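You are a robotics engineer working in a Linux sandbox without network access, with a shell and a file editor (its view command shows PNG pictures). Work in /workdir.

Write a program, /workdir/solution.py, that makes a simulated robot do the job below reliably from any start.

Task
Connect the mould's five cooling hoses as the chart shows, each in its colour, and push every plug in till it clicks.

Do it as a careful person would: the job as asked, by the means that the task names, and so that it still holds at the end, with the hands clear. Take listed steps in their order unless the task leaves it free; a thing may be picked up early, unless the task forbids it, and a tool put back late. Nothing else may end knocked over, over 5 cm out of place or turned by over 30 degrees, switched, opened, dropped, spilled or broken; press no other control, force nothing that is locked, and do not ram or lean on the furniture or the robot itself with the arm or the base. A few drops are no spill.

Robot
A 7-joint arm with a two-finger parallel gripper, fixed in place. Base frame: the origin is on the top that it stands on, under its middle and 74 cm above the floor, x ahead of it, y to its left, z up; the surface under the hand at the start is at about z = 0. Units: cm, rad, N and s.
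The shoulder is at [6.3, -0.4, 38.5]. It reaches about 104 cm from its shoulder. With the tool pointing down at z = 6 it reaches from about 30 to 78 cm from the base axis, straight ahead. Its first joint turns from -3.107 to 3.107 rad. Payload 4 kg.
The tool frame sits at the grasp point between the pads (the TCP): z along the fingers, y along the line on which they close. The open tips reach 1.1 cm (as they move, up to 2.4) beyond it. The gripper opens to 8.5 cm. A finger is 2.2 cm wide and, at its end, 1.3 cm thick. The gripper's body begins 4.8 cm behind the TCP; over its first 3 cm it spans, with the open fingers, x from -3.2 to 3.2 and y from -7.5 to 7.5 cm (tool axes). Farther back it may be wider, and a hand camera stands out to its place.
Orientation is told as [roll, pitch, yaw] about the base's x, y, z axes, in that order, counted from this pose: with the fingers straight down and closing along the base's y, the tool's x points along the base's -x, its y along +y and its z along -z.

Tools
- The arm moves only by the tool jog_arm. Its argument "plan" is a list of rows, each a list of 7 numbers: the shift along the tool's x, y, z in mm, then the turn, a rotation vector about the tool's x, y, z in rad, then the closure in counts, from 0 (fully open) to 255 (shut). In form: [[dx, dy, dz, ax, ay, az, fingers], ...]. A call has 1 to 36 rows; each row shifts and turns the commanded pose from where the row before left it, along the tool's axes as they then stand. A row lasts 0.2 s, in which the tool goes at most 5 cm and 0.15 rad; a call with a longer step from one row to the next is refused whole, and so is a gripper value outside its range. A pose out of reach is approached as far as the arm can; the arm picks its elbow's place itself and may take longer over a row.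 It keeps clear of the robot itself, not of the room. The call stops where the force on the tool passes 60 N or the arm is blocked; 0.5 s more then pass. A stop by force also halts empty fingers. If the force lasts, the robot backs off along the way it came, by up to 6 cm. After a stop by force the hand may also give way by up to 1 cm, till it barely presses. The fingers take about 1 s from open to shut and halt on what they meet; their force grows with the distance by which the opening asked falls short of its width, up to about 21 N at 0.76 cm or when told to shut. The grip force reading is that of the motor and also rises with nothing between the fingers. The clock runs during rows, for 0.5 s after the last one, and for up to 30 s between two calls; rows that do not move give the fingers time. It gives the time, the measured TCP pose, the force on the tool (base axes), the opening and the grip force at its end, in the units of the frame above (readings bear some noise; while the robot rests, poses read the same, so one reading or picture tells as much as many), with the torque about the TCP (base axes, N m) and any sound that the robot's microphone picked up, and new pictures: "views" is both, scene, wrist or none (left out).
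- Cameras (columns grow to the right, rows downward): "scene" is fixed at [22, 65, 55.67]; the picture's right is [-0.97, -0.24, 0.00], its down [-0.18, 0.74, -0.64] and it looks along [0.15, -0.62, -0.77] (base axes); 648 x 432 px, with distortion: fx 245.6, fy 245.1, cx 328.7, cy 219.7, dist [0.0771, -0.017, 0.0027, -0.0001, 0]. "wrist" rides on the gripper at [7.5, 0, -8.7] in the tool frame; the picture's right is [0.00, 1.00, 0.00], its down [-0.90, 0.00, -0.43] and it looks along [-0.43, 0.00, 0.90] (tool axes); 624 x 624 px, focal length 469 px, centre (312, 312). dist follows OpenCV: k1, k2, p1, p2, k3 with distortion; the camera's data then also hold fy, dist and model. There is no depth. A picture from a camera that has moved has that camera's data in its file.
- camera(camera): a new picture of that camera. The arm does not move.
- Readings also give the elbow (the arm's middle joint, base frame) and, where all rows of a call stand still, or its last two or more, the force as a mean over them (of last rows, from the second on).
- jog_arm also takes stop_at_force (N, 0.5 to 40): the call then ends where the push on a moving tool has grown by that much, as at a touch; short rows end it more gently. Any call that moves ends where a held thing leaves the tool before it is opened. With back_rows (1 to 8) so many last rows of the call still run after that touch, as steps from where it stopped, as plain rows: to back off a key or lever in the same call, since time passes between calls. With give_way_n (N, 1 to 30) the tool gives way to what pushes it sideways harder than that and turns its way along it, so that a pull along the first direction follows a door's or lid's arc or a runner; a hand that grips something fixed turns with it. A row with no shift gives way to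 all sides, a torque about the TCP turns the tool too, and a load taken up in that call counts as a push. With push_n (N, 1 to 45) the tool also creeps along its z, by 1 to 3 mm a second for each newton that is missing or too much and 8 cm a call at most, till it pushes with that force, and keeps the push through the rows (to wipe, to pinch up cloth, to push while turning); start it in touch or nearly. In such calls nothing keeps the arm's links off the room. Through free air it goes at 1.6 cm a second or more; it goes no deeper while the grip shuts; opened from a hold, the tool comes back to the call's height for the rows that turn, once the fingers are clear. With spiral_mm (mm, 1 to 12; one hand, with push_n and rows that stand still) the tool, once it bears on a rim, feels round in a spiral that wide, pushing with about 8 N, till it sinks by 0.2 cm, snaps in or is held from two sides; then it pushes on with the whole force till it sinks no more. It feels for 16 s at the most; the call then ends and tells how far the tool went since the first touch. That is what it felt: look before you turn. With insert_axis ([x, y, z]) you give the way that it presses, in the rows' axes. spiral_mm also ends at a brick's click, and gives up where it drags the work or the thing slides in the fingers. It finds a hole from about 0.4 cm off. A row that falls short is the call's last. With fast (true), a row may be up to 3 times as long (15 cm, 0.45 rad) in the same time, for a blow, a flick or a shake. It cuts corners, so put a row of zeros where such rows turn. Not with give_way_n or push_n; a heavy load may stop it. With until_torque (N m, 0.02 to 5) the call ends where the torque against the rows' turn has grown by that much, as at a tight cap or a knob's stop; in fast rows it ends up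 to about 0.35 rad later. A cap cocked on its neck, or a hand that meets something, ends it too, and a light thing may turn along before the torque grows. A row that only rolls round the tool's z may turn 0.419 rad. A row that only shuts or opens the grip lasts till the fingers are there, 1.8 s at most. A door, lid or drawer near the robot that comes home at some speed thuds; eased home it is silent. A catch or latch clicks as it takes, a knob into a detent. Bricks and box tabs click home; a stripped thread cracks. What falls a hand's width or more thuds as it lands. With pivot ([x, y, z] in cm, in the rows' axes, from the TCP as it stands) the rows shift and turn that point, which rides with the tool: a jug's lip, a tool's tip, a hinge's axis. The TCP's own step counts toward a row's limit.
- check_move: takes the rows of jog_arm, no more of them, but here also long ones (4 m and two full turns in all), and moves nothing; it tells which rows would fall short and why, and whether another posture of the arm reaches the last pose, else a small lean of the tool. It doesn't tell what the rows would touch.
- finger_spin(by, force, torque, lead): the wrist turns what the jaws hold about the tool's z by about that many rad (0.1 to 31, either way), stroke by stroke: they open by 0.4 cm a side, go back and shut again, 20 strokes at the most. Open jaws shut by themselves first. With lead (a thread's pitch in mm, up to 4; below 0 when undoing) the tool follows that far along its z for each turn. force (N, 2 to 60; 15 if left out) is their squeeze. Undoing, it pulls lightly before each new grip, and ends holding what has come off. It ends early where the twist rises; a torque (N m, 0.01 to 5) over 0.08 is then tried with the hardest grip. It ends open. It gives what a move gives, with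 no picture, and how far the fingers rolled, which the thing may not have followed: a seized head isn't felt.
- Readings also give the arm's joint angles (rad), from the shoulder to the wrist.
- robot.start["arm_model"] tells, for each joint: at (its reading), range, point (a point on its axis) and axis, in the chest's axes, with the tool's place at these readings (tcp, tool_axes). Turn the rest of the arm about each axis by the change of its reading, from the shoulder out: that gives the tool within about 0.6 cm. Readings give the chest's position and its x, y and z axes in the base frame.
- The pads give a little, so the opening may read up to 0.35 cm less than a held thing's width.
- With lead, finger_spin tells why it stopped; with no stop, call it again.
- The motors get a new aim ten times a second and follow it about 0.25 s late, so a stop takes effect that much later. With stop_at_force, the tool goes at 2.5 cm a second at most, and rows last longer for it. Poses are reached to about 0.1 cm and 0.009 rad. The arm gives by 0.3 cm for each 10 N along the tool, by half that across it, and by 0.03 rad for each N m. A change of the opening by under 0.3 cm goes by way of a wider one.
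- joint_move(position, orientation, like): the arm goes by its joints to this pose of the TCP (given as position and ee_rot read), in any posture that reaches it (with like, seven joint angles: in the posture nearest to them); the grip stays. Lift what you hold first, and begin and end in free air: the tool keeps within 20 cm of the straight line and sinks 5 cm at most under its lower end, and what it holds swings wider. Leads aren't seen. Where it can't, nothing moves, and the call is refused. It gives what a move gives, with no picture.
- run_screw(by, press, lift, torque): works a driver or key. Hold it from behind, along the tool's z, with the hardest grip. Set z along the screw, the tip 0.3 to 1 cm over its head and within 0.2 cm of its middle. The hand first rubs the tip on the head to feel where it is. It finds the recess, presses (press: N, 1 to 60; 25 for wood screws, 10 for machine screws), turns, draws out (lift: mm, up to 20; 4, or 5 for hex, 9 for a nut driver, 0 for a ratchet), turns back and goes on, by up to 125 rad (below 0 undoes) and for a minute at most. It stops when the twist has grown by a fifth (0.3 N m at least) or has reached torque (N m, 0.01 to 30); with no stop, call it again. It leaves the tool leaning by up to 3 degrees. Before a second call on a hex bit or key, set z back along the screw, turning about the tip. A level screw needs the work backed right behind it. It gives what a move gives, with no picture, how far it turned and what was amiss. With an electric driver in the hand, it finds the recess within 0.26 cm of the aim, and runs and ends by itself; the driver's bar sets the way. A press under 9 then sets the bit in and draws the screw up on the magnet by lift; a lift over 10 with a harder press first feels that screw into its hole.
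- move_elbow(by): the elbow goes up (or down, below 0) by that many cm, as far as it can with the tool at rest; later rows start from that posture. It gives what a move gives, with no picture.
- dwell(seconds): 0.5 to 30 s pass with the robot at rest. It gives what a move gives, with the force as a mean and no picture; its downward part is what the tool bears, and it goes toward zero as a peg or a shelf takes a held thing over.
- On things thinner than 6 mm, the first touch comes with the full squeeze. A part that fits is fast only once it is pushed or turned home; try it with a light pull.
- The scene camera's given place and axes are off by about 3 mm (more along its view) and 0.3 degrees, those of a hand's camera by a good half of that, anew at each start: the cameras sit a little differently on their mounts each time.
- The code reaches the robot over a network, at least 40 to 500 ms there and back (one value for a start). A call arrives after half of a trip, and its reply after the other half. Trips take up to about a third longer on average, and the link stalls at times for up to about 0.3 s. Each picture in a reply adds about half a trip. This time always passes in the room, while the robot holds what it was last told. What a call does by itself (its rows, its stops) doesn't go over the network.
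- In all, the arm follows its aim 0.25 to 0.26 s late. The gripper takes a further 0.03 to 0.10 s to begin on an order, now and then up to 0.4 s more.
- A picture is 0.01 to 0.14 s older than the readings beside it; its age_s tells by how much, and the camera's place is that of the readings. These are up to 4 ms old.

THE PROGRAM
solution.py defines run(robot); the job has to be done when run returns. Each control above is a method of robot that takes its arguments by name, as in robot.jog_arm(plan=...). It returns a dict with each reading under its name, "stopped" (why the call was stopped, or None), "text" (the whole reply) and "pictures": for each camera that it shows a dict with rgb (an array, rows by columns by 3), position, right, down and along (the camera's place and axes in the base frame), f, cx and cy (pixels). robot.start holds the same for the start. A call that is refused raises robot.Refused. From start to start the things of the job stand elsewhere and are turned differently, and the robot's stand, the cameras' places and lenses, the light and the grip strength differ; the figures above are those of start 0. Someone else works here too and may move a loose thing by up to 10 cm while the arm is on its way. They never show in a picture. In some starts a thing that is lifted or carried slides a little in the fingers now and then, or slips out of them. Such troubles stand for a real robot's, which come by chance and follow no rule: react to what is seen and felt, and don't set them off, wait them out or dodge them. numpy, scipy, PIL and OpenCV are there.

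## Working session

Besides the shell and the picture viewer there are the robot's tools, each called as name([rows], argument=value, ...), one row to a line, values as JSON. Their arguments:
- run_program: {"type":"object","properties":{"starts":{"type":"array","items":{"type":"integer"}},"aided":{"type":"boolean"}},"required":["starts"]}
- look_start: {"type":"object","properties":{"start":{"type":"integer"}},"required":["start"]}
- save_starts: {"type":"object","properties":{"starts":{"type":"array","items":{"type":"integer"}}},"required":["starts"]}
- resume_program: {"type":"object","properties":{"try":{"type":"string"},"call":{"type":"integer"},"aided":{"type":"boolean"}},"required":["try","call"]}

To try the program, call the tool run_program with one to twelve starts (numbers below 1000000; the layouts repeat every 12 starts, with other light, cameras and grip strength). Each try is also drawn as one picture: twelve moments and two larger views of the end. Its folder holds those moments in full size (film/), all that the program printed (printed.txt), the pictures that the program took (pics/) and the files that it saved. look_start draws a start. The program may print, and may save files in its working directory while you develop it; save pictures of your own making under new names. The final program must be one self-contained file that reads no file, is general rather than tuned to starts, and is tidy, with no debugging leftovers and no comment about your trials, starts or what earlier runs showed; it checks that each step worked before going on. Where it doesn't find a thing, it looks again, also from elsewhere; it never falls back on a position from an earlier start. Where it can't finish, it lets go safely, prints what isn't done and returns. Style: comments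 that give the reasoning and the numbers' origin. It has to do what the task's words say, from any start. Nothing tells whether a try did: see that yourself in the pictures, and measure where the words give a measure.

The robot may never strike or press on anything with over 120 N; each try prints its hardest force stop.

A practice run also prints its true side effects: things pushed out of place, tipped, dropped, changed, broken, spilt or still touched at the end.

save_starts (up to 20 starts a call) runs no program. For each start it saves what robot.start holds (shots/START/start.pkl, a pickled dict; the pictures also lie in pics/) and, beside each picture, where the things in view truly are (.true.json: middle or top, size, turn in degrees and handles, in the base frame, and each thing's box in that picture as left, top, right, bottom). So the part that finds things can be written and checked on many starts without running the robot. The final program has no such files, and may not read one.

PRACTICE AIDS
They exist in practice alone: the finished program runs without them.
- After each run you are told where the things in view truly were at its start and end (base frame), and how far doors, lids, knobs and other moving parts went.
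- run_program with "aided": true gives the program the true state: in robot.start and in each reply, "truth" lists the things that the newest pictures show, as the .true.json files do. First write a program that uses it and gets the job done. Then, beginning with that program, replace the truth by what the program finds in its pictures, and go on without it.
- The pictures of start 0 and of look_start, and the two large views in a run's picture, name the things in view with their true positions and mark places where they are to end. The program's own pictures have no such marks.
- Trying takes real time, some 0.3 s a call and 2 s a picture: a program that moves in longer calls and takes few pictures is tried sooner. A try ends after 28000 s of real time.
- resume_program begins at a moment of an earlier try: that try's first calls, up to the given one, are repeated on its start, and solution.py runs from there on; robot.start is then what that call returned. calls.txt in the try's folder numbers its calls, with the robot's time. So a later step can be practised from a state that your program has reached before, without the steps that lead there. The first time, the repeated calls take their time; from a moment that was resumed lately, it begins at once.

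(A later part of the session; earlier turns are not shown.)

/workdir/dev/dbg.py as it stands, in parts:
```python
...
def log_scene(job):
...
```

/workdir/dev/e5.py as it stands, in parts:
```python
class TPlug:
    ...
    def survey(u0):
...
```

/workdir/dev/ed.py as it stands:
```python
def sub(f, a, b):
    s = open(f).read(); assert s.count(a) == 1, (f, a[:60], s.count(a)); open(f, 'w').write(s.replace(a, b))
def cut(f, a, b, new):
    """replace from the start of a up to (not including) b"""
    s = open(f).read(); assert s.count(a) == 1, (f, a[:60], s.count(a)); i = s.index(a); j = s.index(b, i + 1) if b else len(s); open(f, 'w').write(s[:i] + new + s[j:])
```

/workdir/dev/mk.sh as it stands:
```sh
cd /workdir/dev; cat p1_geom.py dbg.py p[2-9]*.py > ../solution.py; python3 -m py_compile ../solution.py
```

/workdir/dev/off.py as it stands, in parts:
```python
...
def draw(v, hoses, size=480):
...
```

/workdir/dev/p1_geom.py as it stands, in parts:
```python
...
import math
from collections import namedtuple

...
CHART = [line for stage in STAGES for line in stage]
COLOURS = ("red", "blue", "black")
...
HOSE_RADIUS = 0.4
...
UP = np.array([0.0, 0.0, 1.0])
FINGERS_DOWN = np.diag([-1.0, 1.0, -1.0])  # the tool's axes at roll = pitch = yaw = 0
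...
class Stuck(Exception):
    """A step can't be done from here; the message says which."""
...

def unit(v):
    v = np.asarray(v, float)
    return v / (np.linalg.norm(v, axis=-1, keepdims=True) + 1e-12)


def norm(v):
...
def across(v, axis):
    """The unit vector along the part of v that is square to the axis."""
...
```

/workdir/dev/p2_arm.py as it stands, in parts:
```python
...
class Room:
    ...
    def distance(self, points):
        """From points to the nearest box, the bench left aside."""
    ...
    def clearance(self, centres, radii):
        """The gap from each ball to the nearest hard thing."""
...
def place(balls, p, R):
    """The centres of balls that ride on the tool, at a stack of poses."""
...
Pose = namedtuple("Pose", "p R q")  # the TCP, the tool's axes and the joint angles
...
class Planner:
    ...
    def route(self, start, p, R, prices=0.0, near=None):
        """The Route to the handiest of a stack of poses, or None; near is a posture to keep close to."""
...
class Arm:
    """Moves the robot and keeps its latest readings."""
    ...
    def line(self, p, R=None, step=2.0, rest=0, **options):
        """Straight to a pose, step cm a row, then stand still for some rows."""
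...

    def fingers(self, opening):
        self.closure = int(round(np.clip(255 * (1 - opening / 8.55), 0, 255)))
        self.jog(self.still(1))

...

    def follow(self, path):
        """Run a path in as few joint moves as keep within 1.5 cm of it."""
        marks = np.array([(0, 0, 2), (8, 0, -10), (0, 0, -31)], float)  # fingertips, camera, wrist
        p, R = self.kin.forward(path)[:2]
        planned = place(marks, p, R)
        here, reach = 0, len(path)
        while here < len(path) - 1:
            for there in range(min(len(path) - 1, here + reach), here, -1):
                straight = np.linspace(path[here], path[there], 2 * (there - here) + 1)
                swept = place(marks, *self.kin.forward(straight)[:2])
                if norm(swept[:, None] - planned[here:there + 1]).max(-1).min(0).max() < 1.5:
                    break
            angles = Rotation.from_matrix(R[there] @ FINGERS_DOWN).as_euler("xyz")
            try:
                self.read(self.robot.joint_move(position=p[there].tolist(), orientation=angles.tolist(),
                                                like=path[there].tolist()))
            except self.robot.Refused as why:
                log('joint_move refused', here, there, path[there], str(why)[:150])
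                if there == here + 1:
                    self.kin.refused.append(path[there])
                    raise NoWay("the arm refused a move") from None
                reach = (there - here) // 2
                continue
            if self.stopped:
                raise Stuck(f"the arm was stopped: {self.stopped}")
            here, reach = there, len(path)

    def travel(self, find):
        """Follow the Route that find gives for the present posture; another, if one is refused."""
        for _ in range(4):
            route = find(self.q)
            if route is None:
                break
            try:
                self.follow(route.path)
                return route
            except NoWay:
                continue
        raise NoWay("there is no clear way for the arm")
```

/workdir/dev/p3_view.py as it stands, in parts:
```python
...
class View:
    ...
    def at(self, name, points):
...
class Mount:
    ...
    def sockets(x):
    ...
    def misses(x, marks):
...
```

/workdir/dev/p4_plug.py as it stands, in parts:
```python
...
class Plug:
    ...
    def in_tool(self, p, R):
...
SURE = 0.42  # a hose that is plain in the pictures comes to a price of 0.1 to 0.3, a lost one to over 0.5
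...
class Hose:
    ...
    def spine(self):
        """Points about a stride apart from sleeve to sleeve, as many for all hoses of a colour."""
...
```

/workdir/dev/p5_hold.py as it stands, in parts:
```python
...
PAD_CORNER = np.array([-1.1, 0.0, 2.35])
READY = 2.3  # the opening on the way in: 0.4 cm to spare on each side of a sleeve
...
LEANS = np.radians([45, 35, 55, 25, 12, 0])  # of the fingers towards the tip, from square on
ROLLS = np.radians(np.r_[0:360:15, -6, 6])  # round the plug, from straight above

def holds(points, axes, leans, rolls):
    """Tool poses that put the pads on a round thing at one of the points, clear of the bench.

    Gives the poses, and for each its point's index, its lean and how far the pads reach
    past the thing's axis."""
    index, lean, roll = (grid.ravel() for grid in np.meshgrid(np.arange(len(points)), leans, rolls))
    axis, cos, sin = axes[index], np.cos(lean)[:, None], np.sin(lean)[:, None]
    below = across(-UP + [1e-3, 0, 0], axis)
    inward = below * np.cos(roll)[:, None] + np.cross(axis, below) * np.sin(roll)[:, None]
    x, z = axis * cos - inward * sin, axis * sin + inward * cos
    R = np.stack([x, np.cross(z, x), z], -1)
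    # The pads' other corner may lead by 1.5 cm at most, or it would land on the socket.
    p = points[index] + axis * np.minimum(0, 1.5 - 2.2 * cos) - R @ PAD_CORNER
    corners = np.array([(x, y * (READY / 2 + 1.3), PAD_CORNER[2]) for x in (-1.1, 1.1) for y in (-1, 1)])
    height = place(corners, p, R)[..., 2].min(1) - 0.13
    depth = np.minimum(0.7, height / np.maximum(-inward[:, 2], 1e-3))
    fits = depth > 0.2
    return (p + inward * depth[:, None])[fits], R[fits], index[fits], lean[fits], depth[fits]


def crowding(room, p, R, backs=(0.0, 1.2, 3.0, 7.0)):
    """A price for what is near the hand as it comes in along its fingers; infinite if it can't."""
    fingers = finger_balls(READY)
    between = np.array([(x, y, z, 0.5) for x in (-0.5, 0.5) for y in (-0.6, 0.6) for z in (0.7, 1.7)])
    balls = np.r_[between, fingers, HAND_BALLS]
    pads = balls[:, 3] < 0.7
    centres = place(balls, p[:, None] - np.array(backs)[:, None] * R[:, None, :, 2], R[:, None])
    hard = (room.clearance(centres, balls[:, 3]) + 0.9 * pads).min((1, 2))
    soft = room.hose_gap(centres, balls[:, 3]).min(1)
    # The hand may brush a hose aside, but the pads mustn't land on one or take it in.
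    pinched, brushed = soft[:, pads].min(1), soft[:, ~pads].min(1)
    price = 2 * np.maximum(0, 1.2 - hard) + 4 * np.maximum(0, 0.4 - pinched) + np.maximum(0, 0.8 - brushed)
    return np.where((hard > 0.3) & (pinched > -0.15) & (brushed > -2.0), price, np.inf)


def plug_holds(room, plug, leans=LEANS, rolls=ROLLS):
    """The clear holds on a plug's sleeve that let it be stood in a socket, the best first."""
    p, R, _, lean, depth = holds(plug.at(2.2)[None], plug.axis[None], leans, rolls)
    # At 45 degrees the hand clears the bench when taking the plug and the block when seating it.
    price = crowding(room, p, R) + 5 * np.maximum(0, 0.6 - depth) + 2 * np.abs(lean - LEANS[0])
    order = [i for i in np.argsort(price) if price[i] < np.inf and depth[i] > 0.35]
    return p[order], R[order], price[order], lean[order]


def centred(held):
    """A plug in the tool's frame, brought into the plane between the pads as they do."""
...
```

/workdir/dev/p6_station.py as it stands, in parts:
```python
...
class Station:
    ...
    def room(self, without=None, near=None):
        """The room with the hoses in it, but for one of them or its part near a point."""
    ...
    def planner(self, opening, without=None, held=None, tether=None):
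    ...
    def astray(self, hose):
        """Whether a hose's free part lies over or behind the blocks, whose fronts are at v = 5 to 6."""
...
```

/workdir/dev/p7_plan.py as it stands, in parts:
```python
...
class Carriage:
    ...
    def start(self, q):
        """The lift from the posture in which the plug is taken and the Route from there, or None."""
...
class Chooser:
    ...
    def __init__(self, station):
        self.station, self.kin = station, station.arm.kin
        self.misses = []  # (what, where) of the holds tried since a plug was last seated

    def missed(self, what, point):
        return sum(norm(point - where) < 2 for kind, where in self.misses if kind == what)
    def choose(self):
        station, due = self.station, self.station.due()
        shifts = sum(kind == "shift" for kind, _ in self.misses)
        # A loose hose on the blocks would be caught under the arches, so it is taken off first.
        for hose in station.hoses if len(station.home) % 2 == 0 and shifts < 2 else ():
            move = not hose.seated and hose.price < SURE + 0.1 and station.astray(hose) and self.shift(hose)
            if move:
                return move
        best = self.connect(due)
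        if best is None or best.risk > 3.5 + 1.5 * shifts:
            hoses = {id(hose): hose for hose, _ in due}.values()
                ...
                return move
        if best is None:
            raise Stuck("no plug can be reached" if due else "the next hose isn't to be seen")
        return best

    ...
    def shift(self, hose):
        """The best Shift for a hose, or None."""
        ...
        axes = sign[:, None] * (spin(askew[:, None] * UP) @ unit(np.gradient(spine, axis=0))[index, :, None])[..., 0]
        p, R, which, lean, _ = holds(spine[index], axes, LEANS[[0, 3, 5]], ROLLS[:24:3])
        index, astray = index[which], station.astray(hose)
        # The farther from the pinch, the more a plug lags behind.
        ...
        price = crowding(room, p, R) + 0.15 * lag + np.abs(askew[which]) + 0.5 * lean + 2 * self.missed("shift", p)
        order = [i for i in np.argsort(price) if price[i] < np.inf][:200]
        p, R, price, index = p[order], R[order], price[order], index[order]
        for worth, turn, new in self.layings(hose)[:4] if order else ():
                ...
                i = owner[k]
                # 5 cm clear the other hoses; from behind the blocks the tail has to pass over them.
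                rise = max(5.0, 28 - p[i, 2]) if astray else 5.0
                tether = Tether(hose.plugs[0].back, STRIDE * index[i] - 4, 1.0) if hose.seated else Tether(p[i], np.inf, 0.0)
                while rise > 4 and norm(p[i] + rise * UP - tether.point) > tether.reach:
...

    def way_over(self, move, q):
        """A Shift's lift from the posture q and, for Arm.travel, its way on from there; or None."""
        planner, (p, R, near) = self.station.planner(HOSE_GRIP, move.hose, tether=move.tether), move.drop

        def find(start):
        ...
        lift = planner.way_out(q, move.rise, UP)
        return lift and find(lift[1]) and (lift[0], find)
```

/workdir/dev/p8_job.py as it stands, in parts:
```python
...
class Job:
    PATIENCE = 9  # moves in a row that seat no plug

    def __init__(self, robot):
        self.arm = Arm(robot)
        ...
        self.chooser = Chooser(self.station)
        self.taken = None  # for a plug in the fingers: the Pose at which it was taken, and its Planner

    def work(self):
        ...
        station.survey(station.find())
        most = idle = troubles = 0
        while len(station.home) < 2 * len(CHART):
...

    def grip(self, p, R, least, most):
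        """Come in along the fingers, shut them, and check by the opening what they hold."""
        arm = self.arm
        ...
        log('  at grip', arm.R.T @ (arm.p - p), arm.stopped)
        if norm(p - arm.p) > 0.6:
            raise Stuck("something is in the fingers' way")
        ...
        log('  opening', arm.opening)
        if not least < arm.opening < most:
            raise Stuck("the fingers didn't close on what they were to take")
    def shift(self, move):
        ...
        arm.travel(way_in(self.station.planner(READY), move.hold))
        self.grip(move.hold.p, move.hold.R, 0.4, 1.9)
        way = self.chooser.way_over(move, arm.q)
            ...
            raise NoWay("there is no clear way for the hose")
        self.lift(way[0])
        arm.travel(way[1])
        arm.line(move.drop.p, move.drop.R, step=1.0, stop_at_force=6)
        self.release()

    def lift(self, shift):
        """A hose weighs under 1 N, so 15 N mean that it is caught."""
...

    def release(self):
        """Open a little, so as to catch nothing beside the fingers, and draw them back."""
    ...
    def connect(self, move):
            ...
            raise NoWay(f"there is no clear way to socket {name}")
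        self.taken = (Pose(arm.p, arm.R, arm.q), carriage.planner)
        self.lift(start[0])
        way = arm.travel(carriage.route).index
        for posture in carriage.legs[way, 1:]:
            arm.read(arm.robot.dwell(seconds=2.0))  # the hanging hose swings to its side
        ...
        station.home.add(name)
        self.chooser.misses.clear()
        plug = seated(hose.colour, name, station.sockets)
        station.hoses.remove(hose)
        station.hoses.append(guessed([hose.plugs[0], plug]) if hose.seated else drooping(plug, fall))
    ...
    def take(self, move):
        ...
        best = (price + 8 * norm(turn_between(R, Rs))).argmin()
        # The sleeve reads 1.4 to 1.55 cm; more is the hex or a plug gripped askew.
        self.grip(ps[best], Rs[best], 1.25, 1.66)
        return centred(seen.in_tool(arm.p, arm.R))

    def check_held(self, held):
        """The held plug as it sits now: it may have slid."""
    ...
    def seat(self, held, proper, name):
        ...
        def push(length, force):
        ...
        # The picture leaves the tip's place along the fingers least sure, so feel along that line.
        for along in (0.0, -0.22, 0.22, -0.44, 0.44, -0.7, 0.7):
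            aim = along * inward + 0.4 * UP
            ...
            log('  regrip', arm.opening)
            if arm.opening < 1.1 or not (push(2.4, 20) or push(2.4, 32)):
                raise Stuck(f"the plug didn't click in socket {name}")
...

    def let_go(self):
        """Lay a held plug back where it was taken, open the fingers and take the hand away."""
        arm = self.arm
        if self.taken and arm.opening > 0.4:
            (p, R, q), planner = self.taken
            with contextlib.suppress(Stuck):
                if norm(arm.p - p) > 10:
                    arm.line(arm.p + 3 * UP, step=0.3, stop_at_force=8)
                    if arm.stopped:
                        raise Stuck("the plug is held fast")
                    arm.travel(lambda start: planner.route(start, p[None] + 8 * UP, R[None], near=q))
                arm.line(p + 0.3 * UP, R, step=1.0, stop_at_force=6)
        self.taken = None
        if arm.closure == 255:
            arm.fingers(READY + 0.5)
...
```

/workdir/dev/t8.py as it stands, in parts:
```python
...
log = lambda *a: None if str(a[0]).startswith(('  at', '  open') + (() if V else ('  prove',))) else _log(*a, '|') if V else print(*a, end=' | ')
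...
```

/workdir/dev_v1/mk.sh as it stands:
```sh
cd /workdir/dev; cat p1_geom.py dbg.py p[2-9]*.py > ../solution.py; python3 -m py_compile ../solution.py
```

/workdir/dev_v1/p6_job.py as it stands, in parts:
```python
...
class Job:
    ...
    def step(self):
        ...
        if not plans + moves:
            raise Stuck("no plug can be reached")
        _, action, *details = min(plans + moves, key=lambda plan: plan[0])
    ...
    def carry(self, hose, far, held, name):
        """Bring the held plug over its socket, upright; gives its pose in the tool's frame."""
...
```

View /workdir/v/a.jpg

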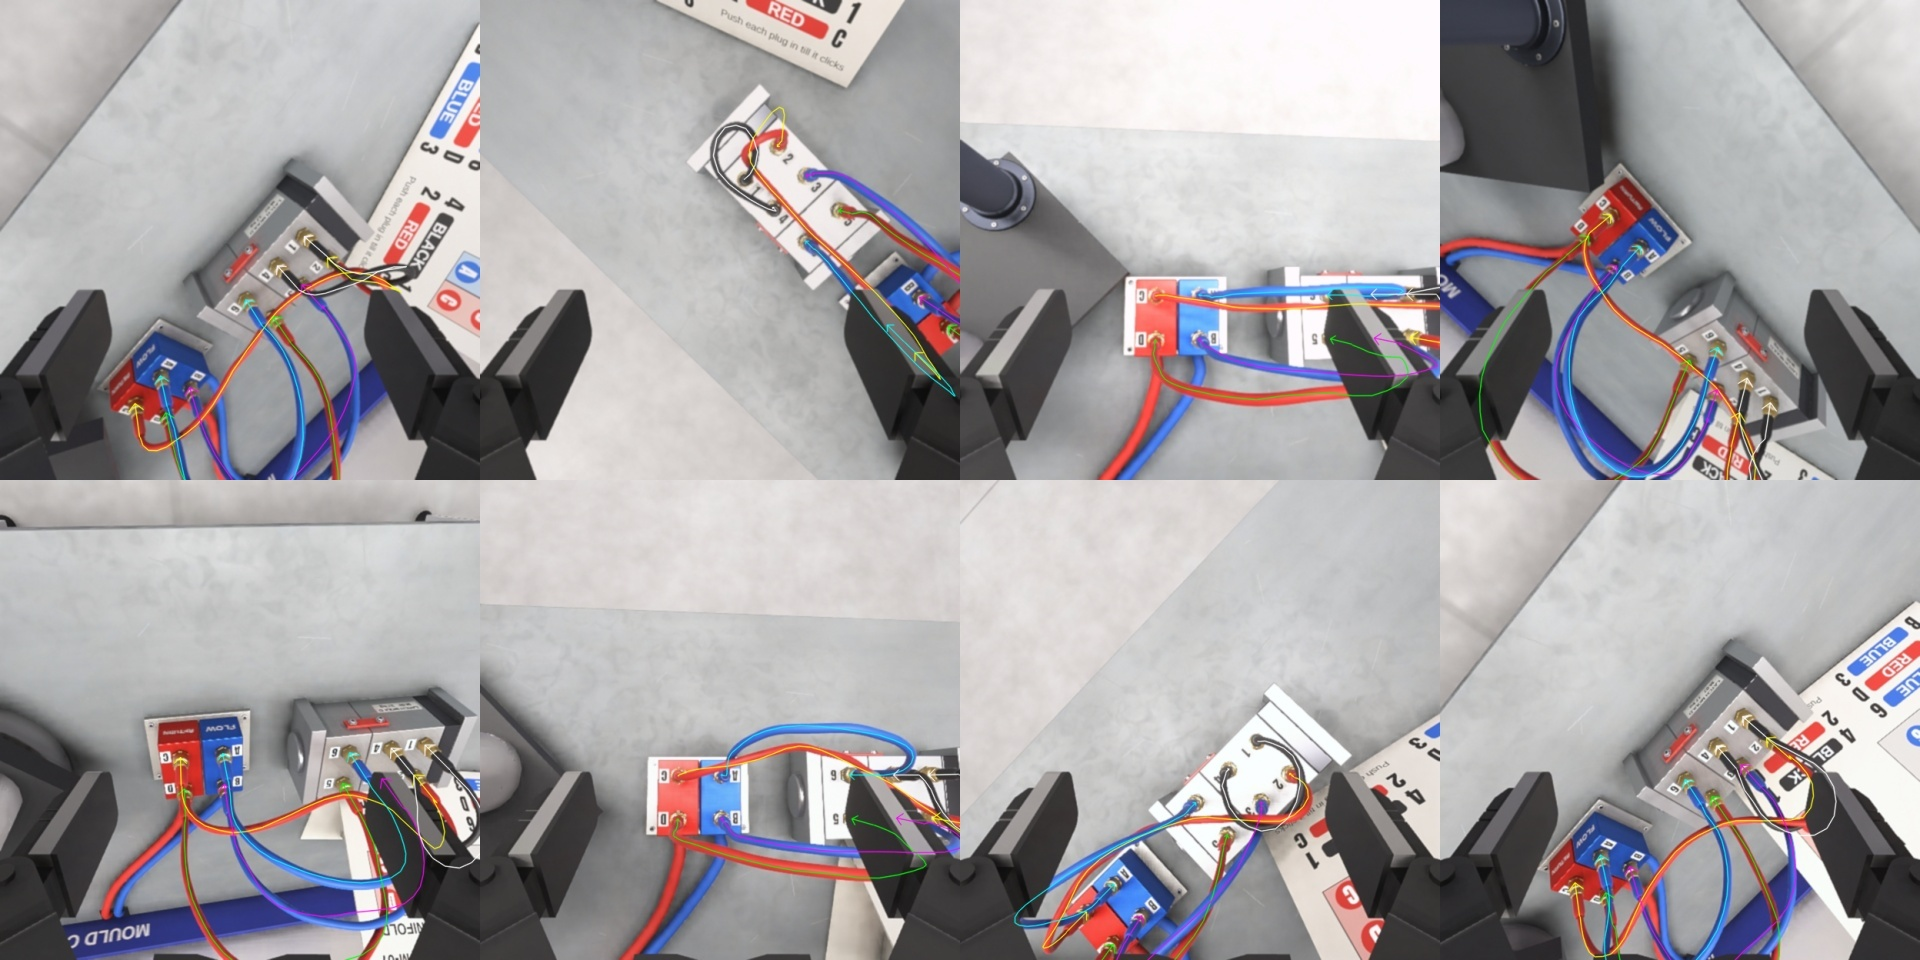

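```bash
cd /workdir/dev; cat > /tmp/e.py <<'E'
import sys; sys.path.insert(0, '/workdir/dev')
from ed import *
sub('p1_geom.py', '''def unit(v):''', '''class Caught(Stuck):
    """A held hose doesn't come along."""


def unit(v):''')
cut('p5_hold.py', 'def holds(points', 'def crowding', '''def holds(room, points, axes, leans, rolls, deepest):
    """Tool poses that put the pads on a round thing at one of the points, clear of what it lies on.

    Gives the poses, and for each its point's index, its lean and how far the pads reach
    past the thing's axis."""
    index, lean, roll = (grid.ravel() for grid in np.meshgrid(np.arange(len(points)), leans, rolls))
    axis, cos, sin = axes[index], np.cos(lean)[:, None], np.sin(lean)[:, None]
    below = across(-UP + [1e-3, 0, 0], axis)
    inward = below * np.cos(roll)[:, None] + np.cross(axis, below) * np.sin(roll)[:, None]
    x, z = axis * cos - inward * sin, axis * sin + inward * cos
    R = np.stack([x, np.cross(z, x), z], -1)
    # The pads' other corner may lead by 1.5 cm at most, or it would land on the socket, and
    # where they touch the plug by 0.85 cm, or they would bear on its hex.
    touching = np.minimum(2.2 * cos, 0.75 * cos / np.maximum(sin, 1e-3))
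    p = points[index] + axis * np.minimum(0, np.minimum(1.5 - 2.2 * cos, 0.85 - touching)) - R @ PAD_CORNER
    corners = np.array([(x, y * (READY / 2 + 1.3), PAD_CORNER[2]) for x in (-1.1, 1.1) for y in (-1, 1)])
    corners, steep = place(corners, p, R), np.maximum(-inward[:, 2], 1e-3)
    depth = np.minimum(deepest, (corners[..., 2].min(1) - 0.13) / steep)
    depth += np.minimum(0, room.distance(corners + (inward * depth[:, None])[:, None]).min(1) - 0.13) / steep
    fits = depth > 0.2
    return (p + inward * depth[:, None])[fits], R[fits], index[fits], lean[fits], depth[fits]


''')
sub('p5_hold.py', '''    hard = (room.clearance(centres, balls[:, 3]) + 0.9 * pads).min((1, 2))
''', '''    # The pads are placed to a millimetre or two, and are meant to come down to the bench.
    hard = (np.minimum(room.distance(centres) + 0.45 * pads, centres[..., 2] + 0.9 * pads) - balls[:, 3]).min((1, 2))
''')
sub('p5_hold.py', "holds(plug.at(2.2)[None], plug.axis[None], leans, rolls)", "holds(room, plug.at(2.2)[None], plug.axis[None], leans, rolls, 0.7)")
sub('p7_plan.py', "        p, R, which, lean, _ = holds(spine[index], axes, LEANS[[0, 3, 5]], ROLLS[:24:3])\n",
 "        # A traced hose may lie 1 cm lower than it seems, so the pads reach well past it.\n        p, R, which, lean, _ = holds(room, spine[index], axes, LEANS[[0, 3, 5]], ROLLS[:24:3], 1.5)\n")
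sub('p7_plan.py', "p, R, price, index = p[order], R[order], price[order], index[order]", "p, R, price, index, lag = p[order], R[order], price[order], index[order], lag[order]")
sub('p7_plan.py', '''                # 5 cm clear the other hoses; from behind the blocks the tail has to pass over them.
                rise = max(5.0, 28 - p[i, 2]) if astray else 5.0
''', '''                # 5 cm clear the other hoses, and more does if a tail droops beyond the pinch.
                # From behind the blocks, the tail has to pass over them.
                rise = max(5.0, hose.seated * (3 + 0.6 * min(lag[i], 15)), astray * (28 - p[i, 2]))
''')
sub('p7_plan.py', '''        self.misses = []  # (what, where) of the holds tried since a plug was last seated
''', '''        self.misses = []  # (what, where) of the holds tried since a plug was last seated
        self.catches = Counter()  # by colour, how often a hose didn't come along
''')
sub('p1_geom.py', "from collections import namedtuple", "from collections import Counter, namedtuple")
sub('p7_plan.py', '''        station, due = self.station, self.station.due()
        shifts =''', '''        station = self.station
        # A hose that has held back three times is trapped, and isn't forced.
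        trapped = [colour for colour in COLOURS if self.catches[colour] >= 3]
        due = [(hose, names) for hose, names in station.due() if hose.colour not in trapped]
        if not due:
            raise Stuck(f"a {trapped[0]} hose is trapped" if trapped else "the next hose isn't to be seen")
        shifts =''')
sub('p7_plan.py', '''raise Stuck("no plug can be reached" if due else "the next hose isn't to be seen")''', '''raise Stuck("no plug can be reached")''')
sub('p7_plan.py', '''            move = not hose.seated and hose.price < SURE + 0.1 and station.astray(hose) and self.shift(hose)
            if move:
                return move
''', '''            if not hose.seated and hose.price < SURE + 0.1 and hose.colour not in trapped:
                move = station.astray(hose) and self.shift(hose)
                if move:
                    return move
''')
# guarded moves
sub('p2_arm.py', '''    def fingers(self, opening):''', '''    def draw(self, p, R=None):
        """Move a held hose by feel. It weighs under 1 N, so 15 N mean that it is caught."""
        self.line(p, R, step=1.0, stop_at_force=15)
        if self.stopped:
            raise (Caught("the hose is caught") if "force" in self.stopped else self.halt())

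    def halt(self):
        return Stuck(f"the arm stopped: {self.stopped.split(';')[0]}")

    def fingers(self, opening):''')
sub('p2_arm.py', '''    def follow(self, path):
        """Run a path in as few joint moves as keep within 1.5 cm of it."""''', '''    def follow(self, path, by_feel=False):
        """Run a path in as few joint moves as keep within 1.5 cm of it.

        by_feel draws the hand along in short legs; the joint moves then only set the elbow."""''')
sub('p2_arm.py', '''        here, reach = 0, len(path)
        while''', '''        here = 0
        longest = reach = 3 if by_feel else len(path)
        while''')
sub('p2_arm.py', '''            angles = Rotation.from_matrix(R[there] @ FINGERS_DOWN)''', '''            if by_feel:
                self.draw(p[there], R[there])
            angles = Rotation.from_matrix(R[there] @ FINGERS_DOWN)''')
sub('p2_arm.py', '''                raise Stuck(f"the arm was stopped: {self.stopped}")
            here, reach = there, len(path)''', '''                raise self.halt()
            here, reach = there, longest''')
sub('p2_arm.py', "def travel(self, find):", "def travel(self, find, by_feel=False):")
sub('p2_arm.py', "self.follow(route.path)", "self.follow(route.path, by_feel)")
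f = 'p8_job.py'
cut(f, "        most = idle = troubles = 0", "    def grip(", '''        most = idle = troubles = vain = 0
        while len(station.home) < 2 * len(CHART):
            if idle >= self.PATIENCE:
                raise Stuck("the work doesn't get on")
            move = None
            try:
                move = self.chooser.choose()
                (self.connect if isinstance(move, Connect) else self.shift)(move)
                troubles = vain = 0
            except (Stuck, arm.robot.Refused) as trouble:
                troubles, vain = troubles + 1, 0 if move else vain + 1
                if vain >= 3:  # three looks in a row have shown nothing to try
                    raise
                if isinstance(trouble, Caught):
                    self.chooser.catches[move.hose.colour] += 1
                print(f"Looking again: {trouble}.")
                log('TROUBLE', trouble); log_scene(self)
                self.let_go()
            idle, most = (0 if len(station.home) > most else idle + 1), max(most, len(station.home))
            station.survey(widely=troubles > 1)

''')
sub(f, '''    def grip(self, p, R, least, most):
        """Come in along the fingers, shut them, and check by the opening what they hold."""''', '''    def grip(self, p, R, slack, openings):
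        """Come in along the fingers to within slack of a pose, shut them, and check what they hold."""''')
sub(f, "if norm(p - arm.p) > 0.6:", "if norm(p - arm.p) > slack:")
sub(f, "if not least < arm.opening < most:", "if not openings[0] < arm.opening < openings[1]:")
sub(f, "self.grip(move.hold.p, move.hold.R, 0.4, 1.9)", "self.grip(move.hold.p, move.hold.R, 1.2, (0.4, 1.9))  # the hose reads 0.65 cm, a hex 1.8")
sub(f, '''        self.lift(way[0])
        arm.travel(way[1])
''', '''        self.carry(move.hose, *way)
''')
cut(f, "    def lift(self, shift):", "    def release", '''    def carry(self, hose, planner, lift, find):
        """Lift what the fingers hold and take it along a Route; by feel, if it was caught before."""
        arm = self.arm
        self.taken = (Pose(arm.p, arm.R, arm.q), planner)
        arm.draw(arm.p + lift)
        return arm.travel(find, by_feel=self.chooser.catches[hose.colour] > 0)

''')
sub('p7_plan.py', '''        """A Shift's lift from the posture q and, for Arm.travel, its way on from there; or None."""''', '''        """A Shift's Planner, its lift from the posture q and, for Arm.travel, its way on; or None."""''')
sub('p7_plan.py', "return lift and find(lift[1]) and (lift[0], find)", "return lift and find(lift[1]) and (planner, lift[0], find)")
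sub(f, '''        self.taken = (Pose(arm.p, arm.R, arm.q), carriage.planner)
        self.lift(start[0])
        way = arm.travel(carriage.route).index
''', '''        way = self.carry(hose, carriage.planner, start[0], carriage.route).index
''')
sub(f, "        self.chooser.misses.clear()\n", "        self.chooser.misses.clear()\n        self.chooser.catches[hose.colour] = min(1, self.chooser.catches[hose.colour])\n")
sub(f, '''        # The sleeve reads 1.4 to 1.55 cm; more is the hex or a plug gripped askew.
        self.grip(ps[best], Rs[best], 1.25, 1.66)''', '''        self.grip(ps[best], Rs[best], 0.6, self.ON_SLEEVE)''')
sub(f, '''    PATIENCE = 9  # moves in a row that seat no plug
''', '''    PATIENCE = 9  # moves in a row that seat no plug
    ON_SLEEVE = (1.25, 1.66)  # a held sleeve reads 1.4 to 1.55 cm; more is the hex or a plug gripped askew
''')
sub(f, "# for a plug in the fingers: the Pose", "# for what is in the fingers: the Pose")
sub(f, '''        return centred(seen.in_tool(arm.p, arm.R))

    def seat''', '''        seen = centred(seen.in_tool(arm.p, arm.R))
        # Farther out, the pads would bear on the sleeve's tapered end and let the plug pivot.
        if abs((seen.back - held.back) @ held.axis) > 0.65:
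            raise Stuck("the plug has slid in the fingers")
        return seen

    def seat''')
sub(f, "(0.0, -0.22, 0.22, -0.44, 0.44, -0.7, 0.7)", "(0.0, 0.22, -0.22, 0.44, -0.44, 0.7, -0.7)")
sub(f, "if arm.opening < 1.1 or not (push(2.4, 20) or push(2.4, 32)):", "if not (self.ON_SLEEVE[0] < arm.opening < self.ON_SLEEVE[1] and (push(2.4, 20) or push(2.4, 32))):")
cut(f, "    def let_go(self):", "        self.taken = None\n        if arm.closure", '''    def let_go(self):
        """Lay what is held back where it was taken, open the fingers and take the hand away."""
        arm = self.arm
        if self.taken and arm.opening > 0.4:
            (p, R, q), planner = self.taken
            with contextlib.suppress(Stuck):
                if any(norm(arm.p - at) < 5 for at in self.station.sockets.values()):
                    arm.line(arm.p + 3 * UP, step=0.3, stop_at_force=8)  # out of the socket first
                    if arm.stopped:
                        raise Stuck("the plug is held fast")
                if norm(arm.p - p) > 10:
                    arm.travel(lambda start: planner.route(start, p[None] + 8 * UP, R[None], near=q))
                arm.line(p + 0.3 * UP, R, step=1.0, stop_at_force=6)
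''')
E
python /tmp/e.py && sh mk.sh && export OMP_NUM_THREADS=1 && python t8.py 15,21,10 15,23,4 15,22,6 15,23,1 15,17,11 15,12,5 15,15,7 15,16,9
```

```text
15 21 10 2356ABCD :   shift black price 0.5 1.9 turn -0 rise 5 [-12.23   9.44   2.73] -> [-16.29  19.61   3.02] | SHIFT black | ok 1.5s 15 calls
15 23 4 B :   shift blue price 0.5 2.2 turn 27 rise 17 [ 2.56  0.62 11.03] -> [ 2.84 16.34  4.26] | SHIFT blue | ok 0.7s 13 calls
15 22 6 35BCD :   shift red price 0.7 1.3 turn 12 rise 8 [ 5.28 10.69  3.69] -> [ 2.93 17.38  3.69] | SHIFT red | ok 1.2s 12 calls
15 23 1  :   shift blue price 1.4 0.5 turn 69 rise 20 [0.19 9.82 7.75] -> [-20.2   20.02   3.  ] | SHIFT blue | ok 1.3s 13 calls
15 17 11 2356ABCD :   shift black price 0.3 6.3 turn -10 rise 5 [-12.23   7.78   2.72] -> [-13.57  18.48   3.  ] | SHIFT black | ok 1.3s 16 calls
15 12 5 35BD : CONNECT red 0 2 price 5.8 risk 2.6 lean 12 |   side 90 fall 158 | ok 0.9s 18 calls
15 15 7 235BD : CONNECT red 1 C price 3.3 risk 1.8 lean 12 |   side 90 fall -10 | ok 0.3s 15 calls
15 16 9 2356ABCD : CONNECT black 1 1 price 5.8 risk 2.7 lean 12 |   side 135 fall 52 | ok 0.4s 17 calls
```

```bash
cd /workdir/dev; cat > /tmp/e.py <<'E'
import sys; sys.path.insert(0, '/workdir/dev')
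from ed import *
f = 'p7_plan.py'
sub(f, "        # A traced hose may lie 1 cm lower than it seems, so the pads reach well past it.\n        p, R, which, lean, _ = holds", "        p, R, which, lean, depth = holds")
sub(f, '''        order = [i for i in np.argsort(price) if price[i] < np.inf][:200]''', '''        # A traced hose may lie 1 cm lower than it seems; the pads should reach past it even so.
        price += 3 * np.maximum(0, 0.25 - depth - np.clip(spine[index, 2] - HOSE_RADIUS, 0, 1) * R[:, 2, 2] / np.cos(lean))
        order = [i for i in np.argsort(price) if price[i] < np.inf][:200]''')
E
python /tmp/e.py && sh mk.sh && export OMP_NUM_THREADS=1 && python t8.py 15,22,6 15,22,7 15,22,8 15,17,11
```

```text
15 22 6 35BCD :   shift red price 0.7 1.6 turn 12 rise 9 [3.99 9.56 3.69] -> [ 1.9  16.01  3.69] | SHIFT red | ok 1.3s 12 calls
15 22 7 35BCD :   shift red price 0.8 2.2 turn 12 rise 9 [3.7  9.13 3.69] -> [ 1.65 15.63  3.69] | SHIFT red | ok 1.0s 18 calls
15 22 8 35BCD :   shift red price 1.5 2.2 turn 11 rise 11 [ 0.25 11.08  4.71] -> [-1.93 16.44  4.71] | SHIFT red | ok 1.2s 12 calls
15 17 11 2356ABCD :   shift black price 0.3 6.3 turn -10 rise 5 [-12.23   7.78   2.72] -> [-13.57  18.48   3.  ] | SHIFT black | ok 1.2s 16 calls
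```

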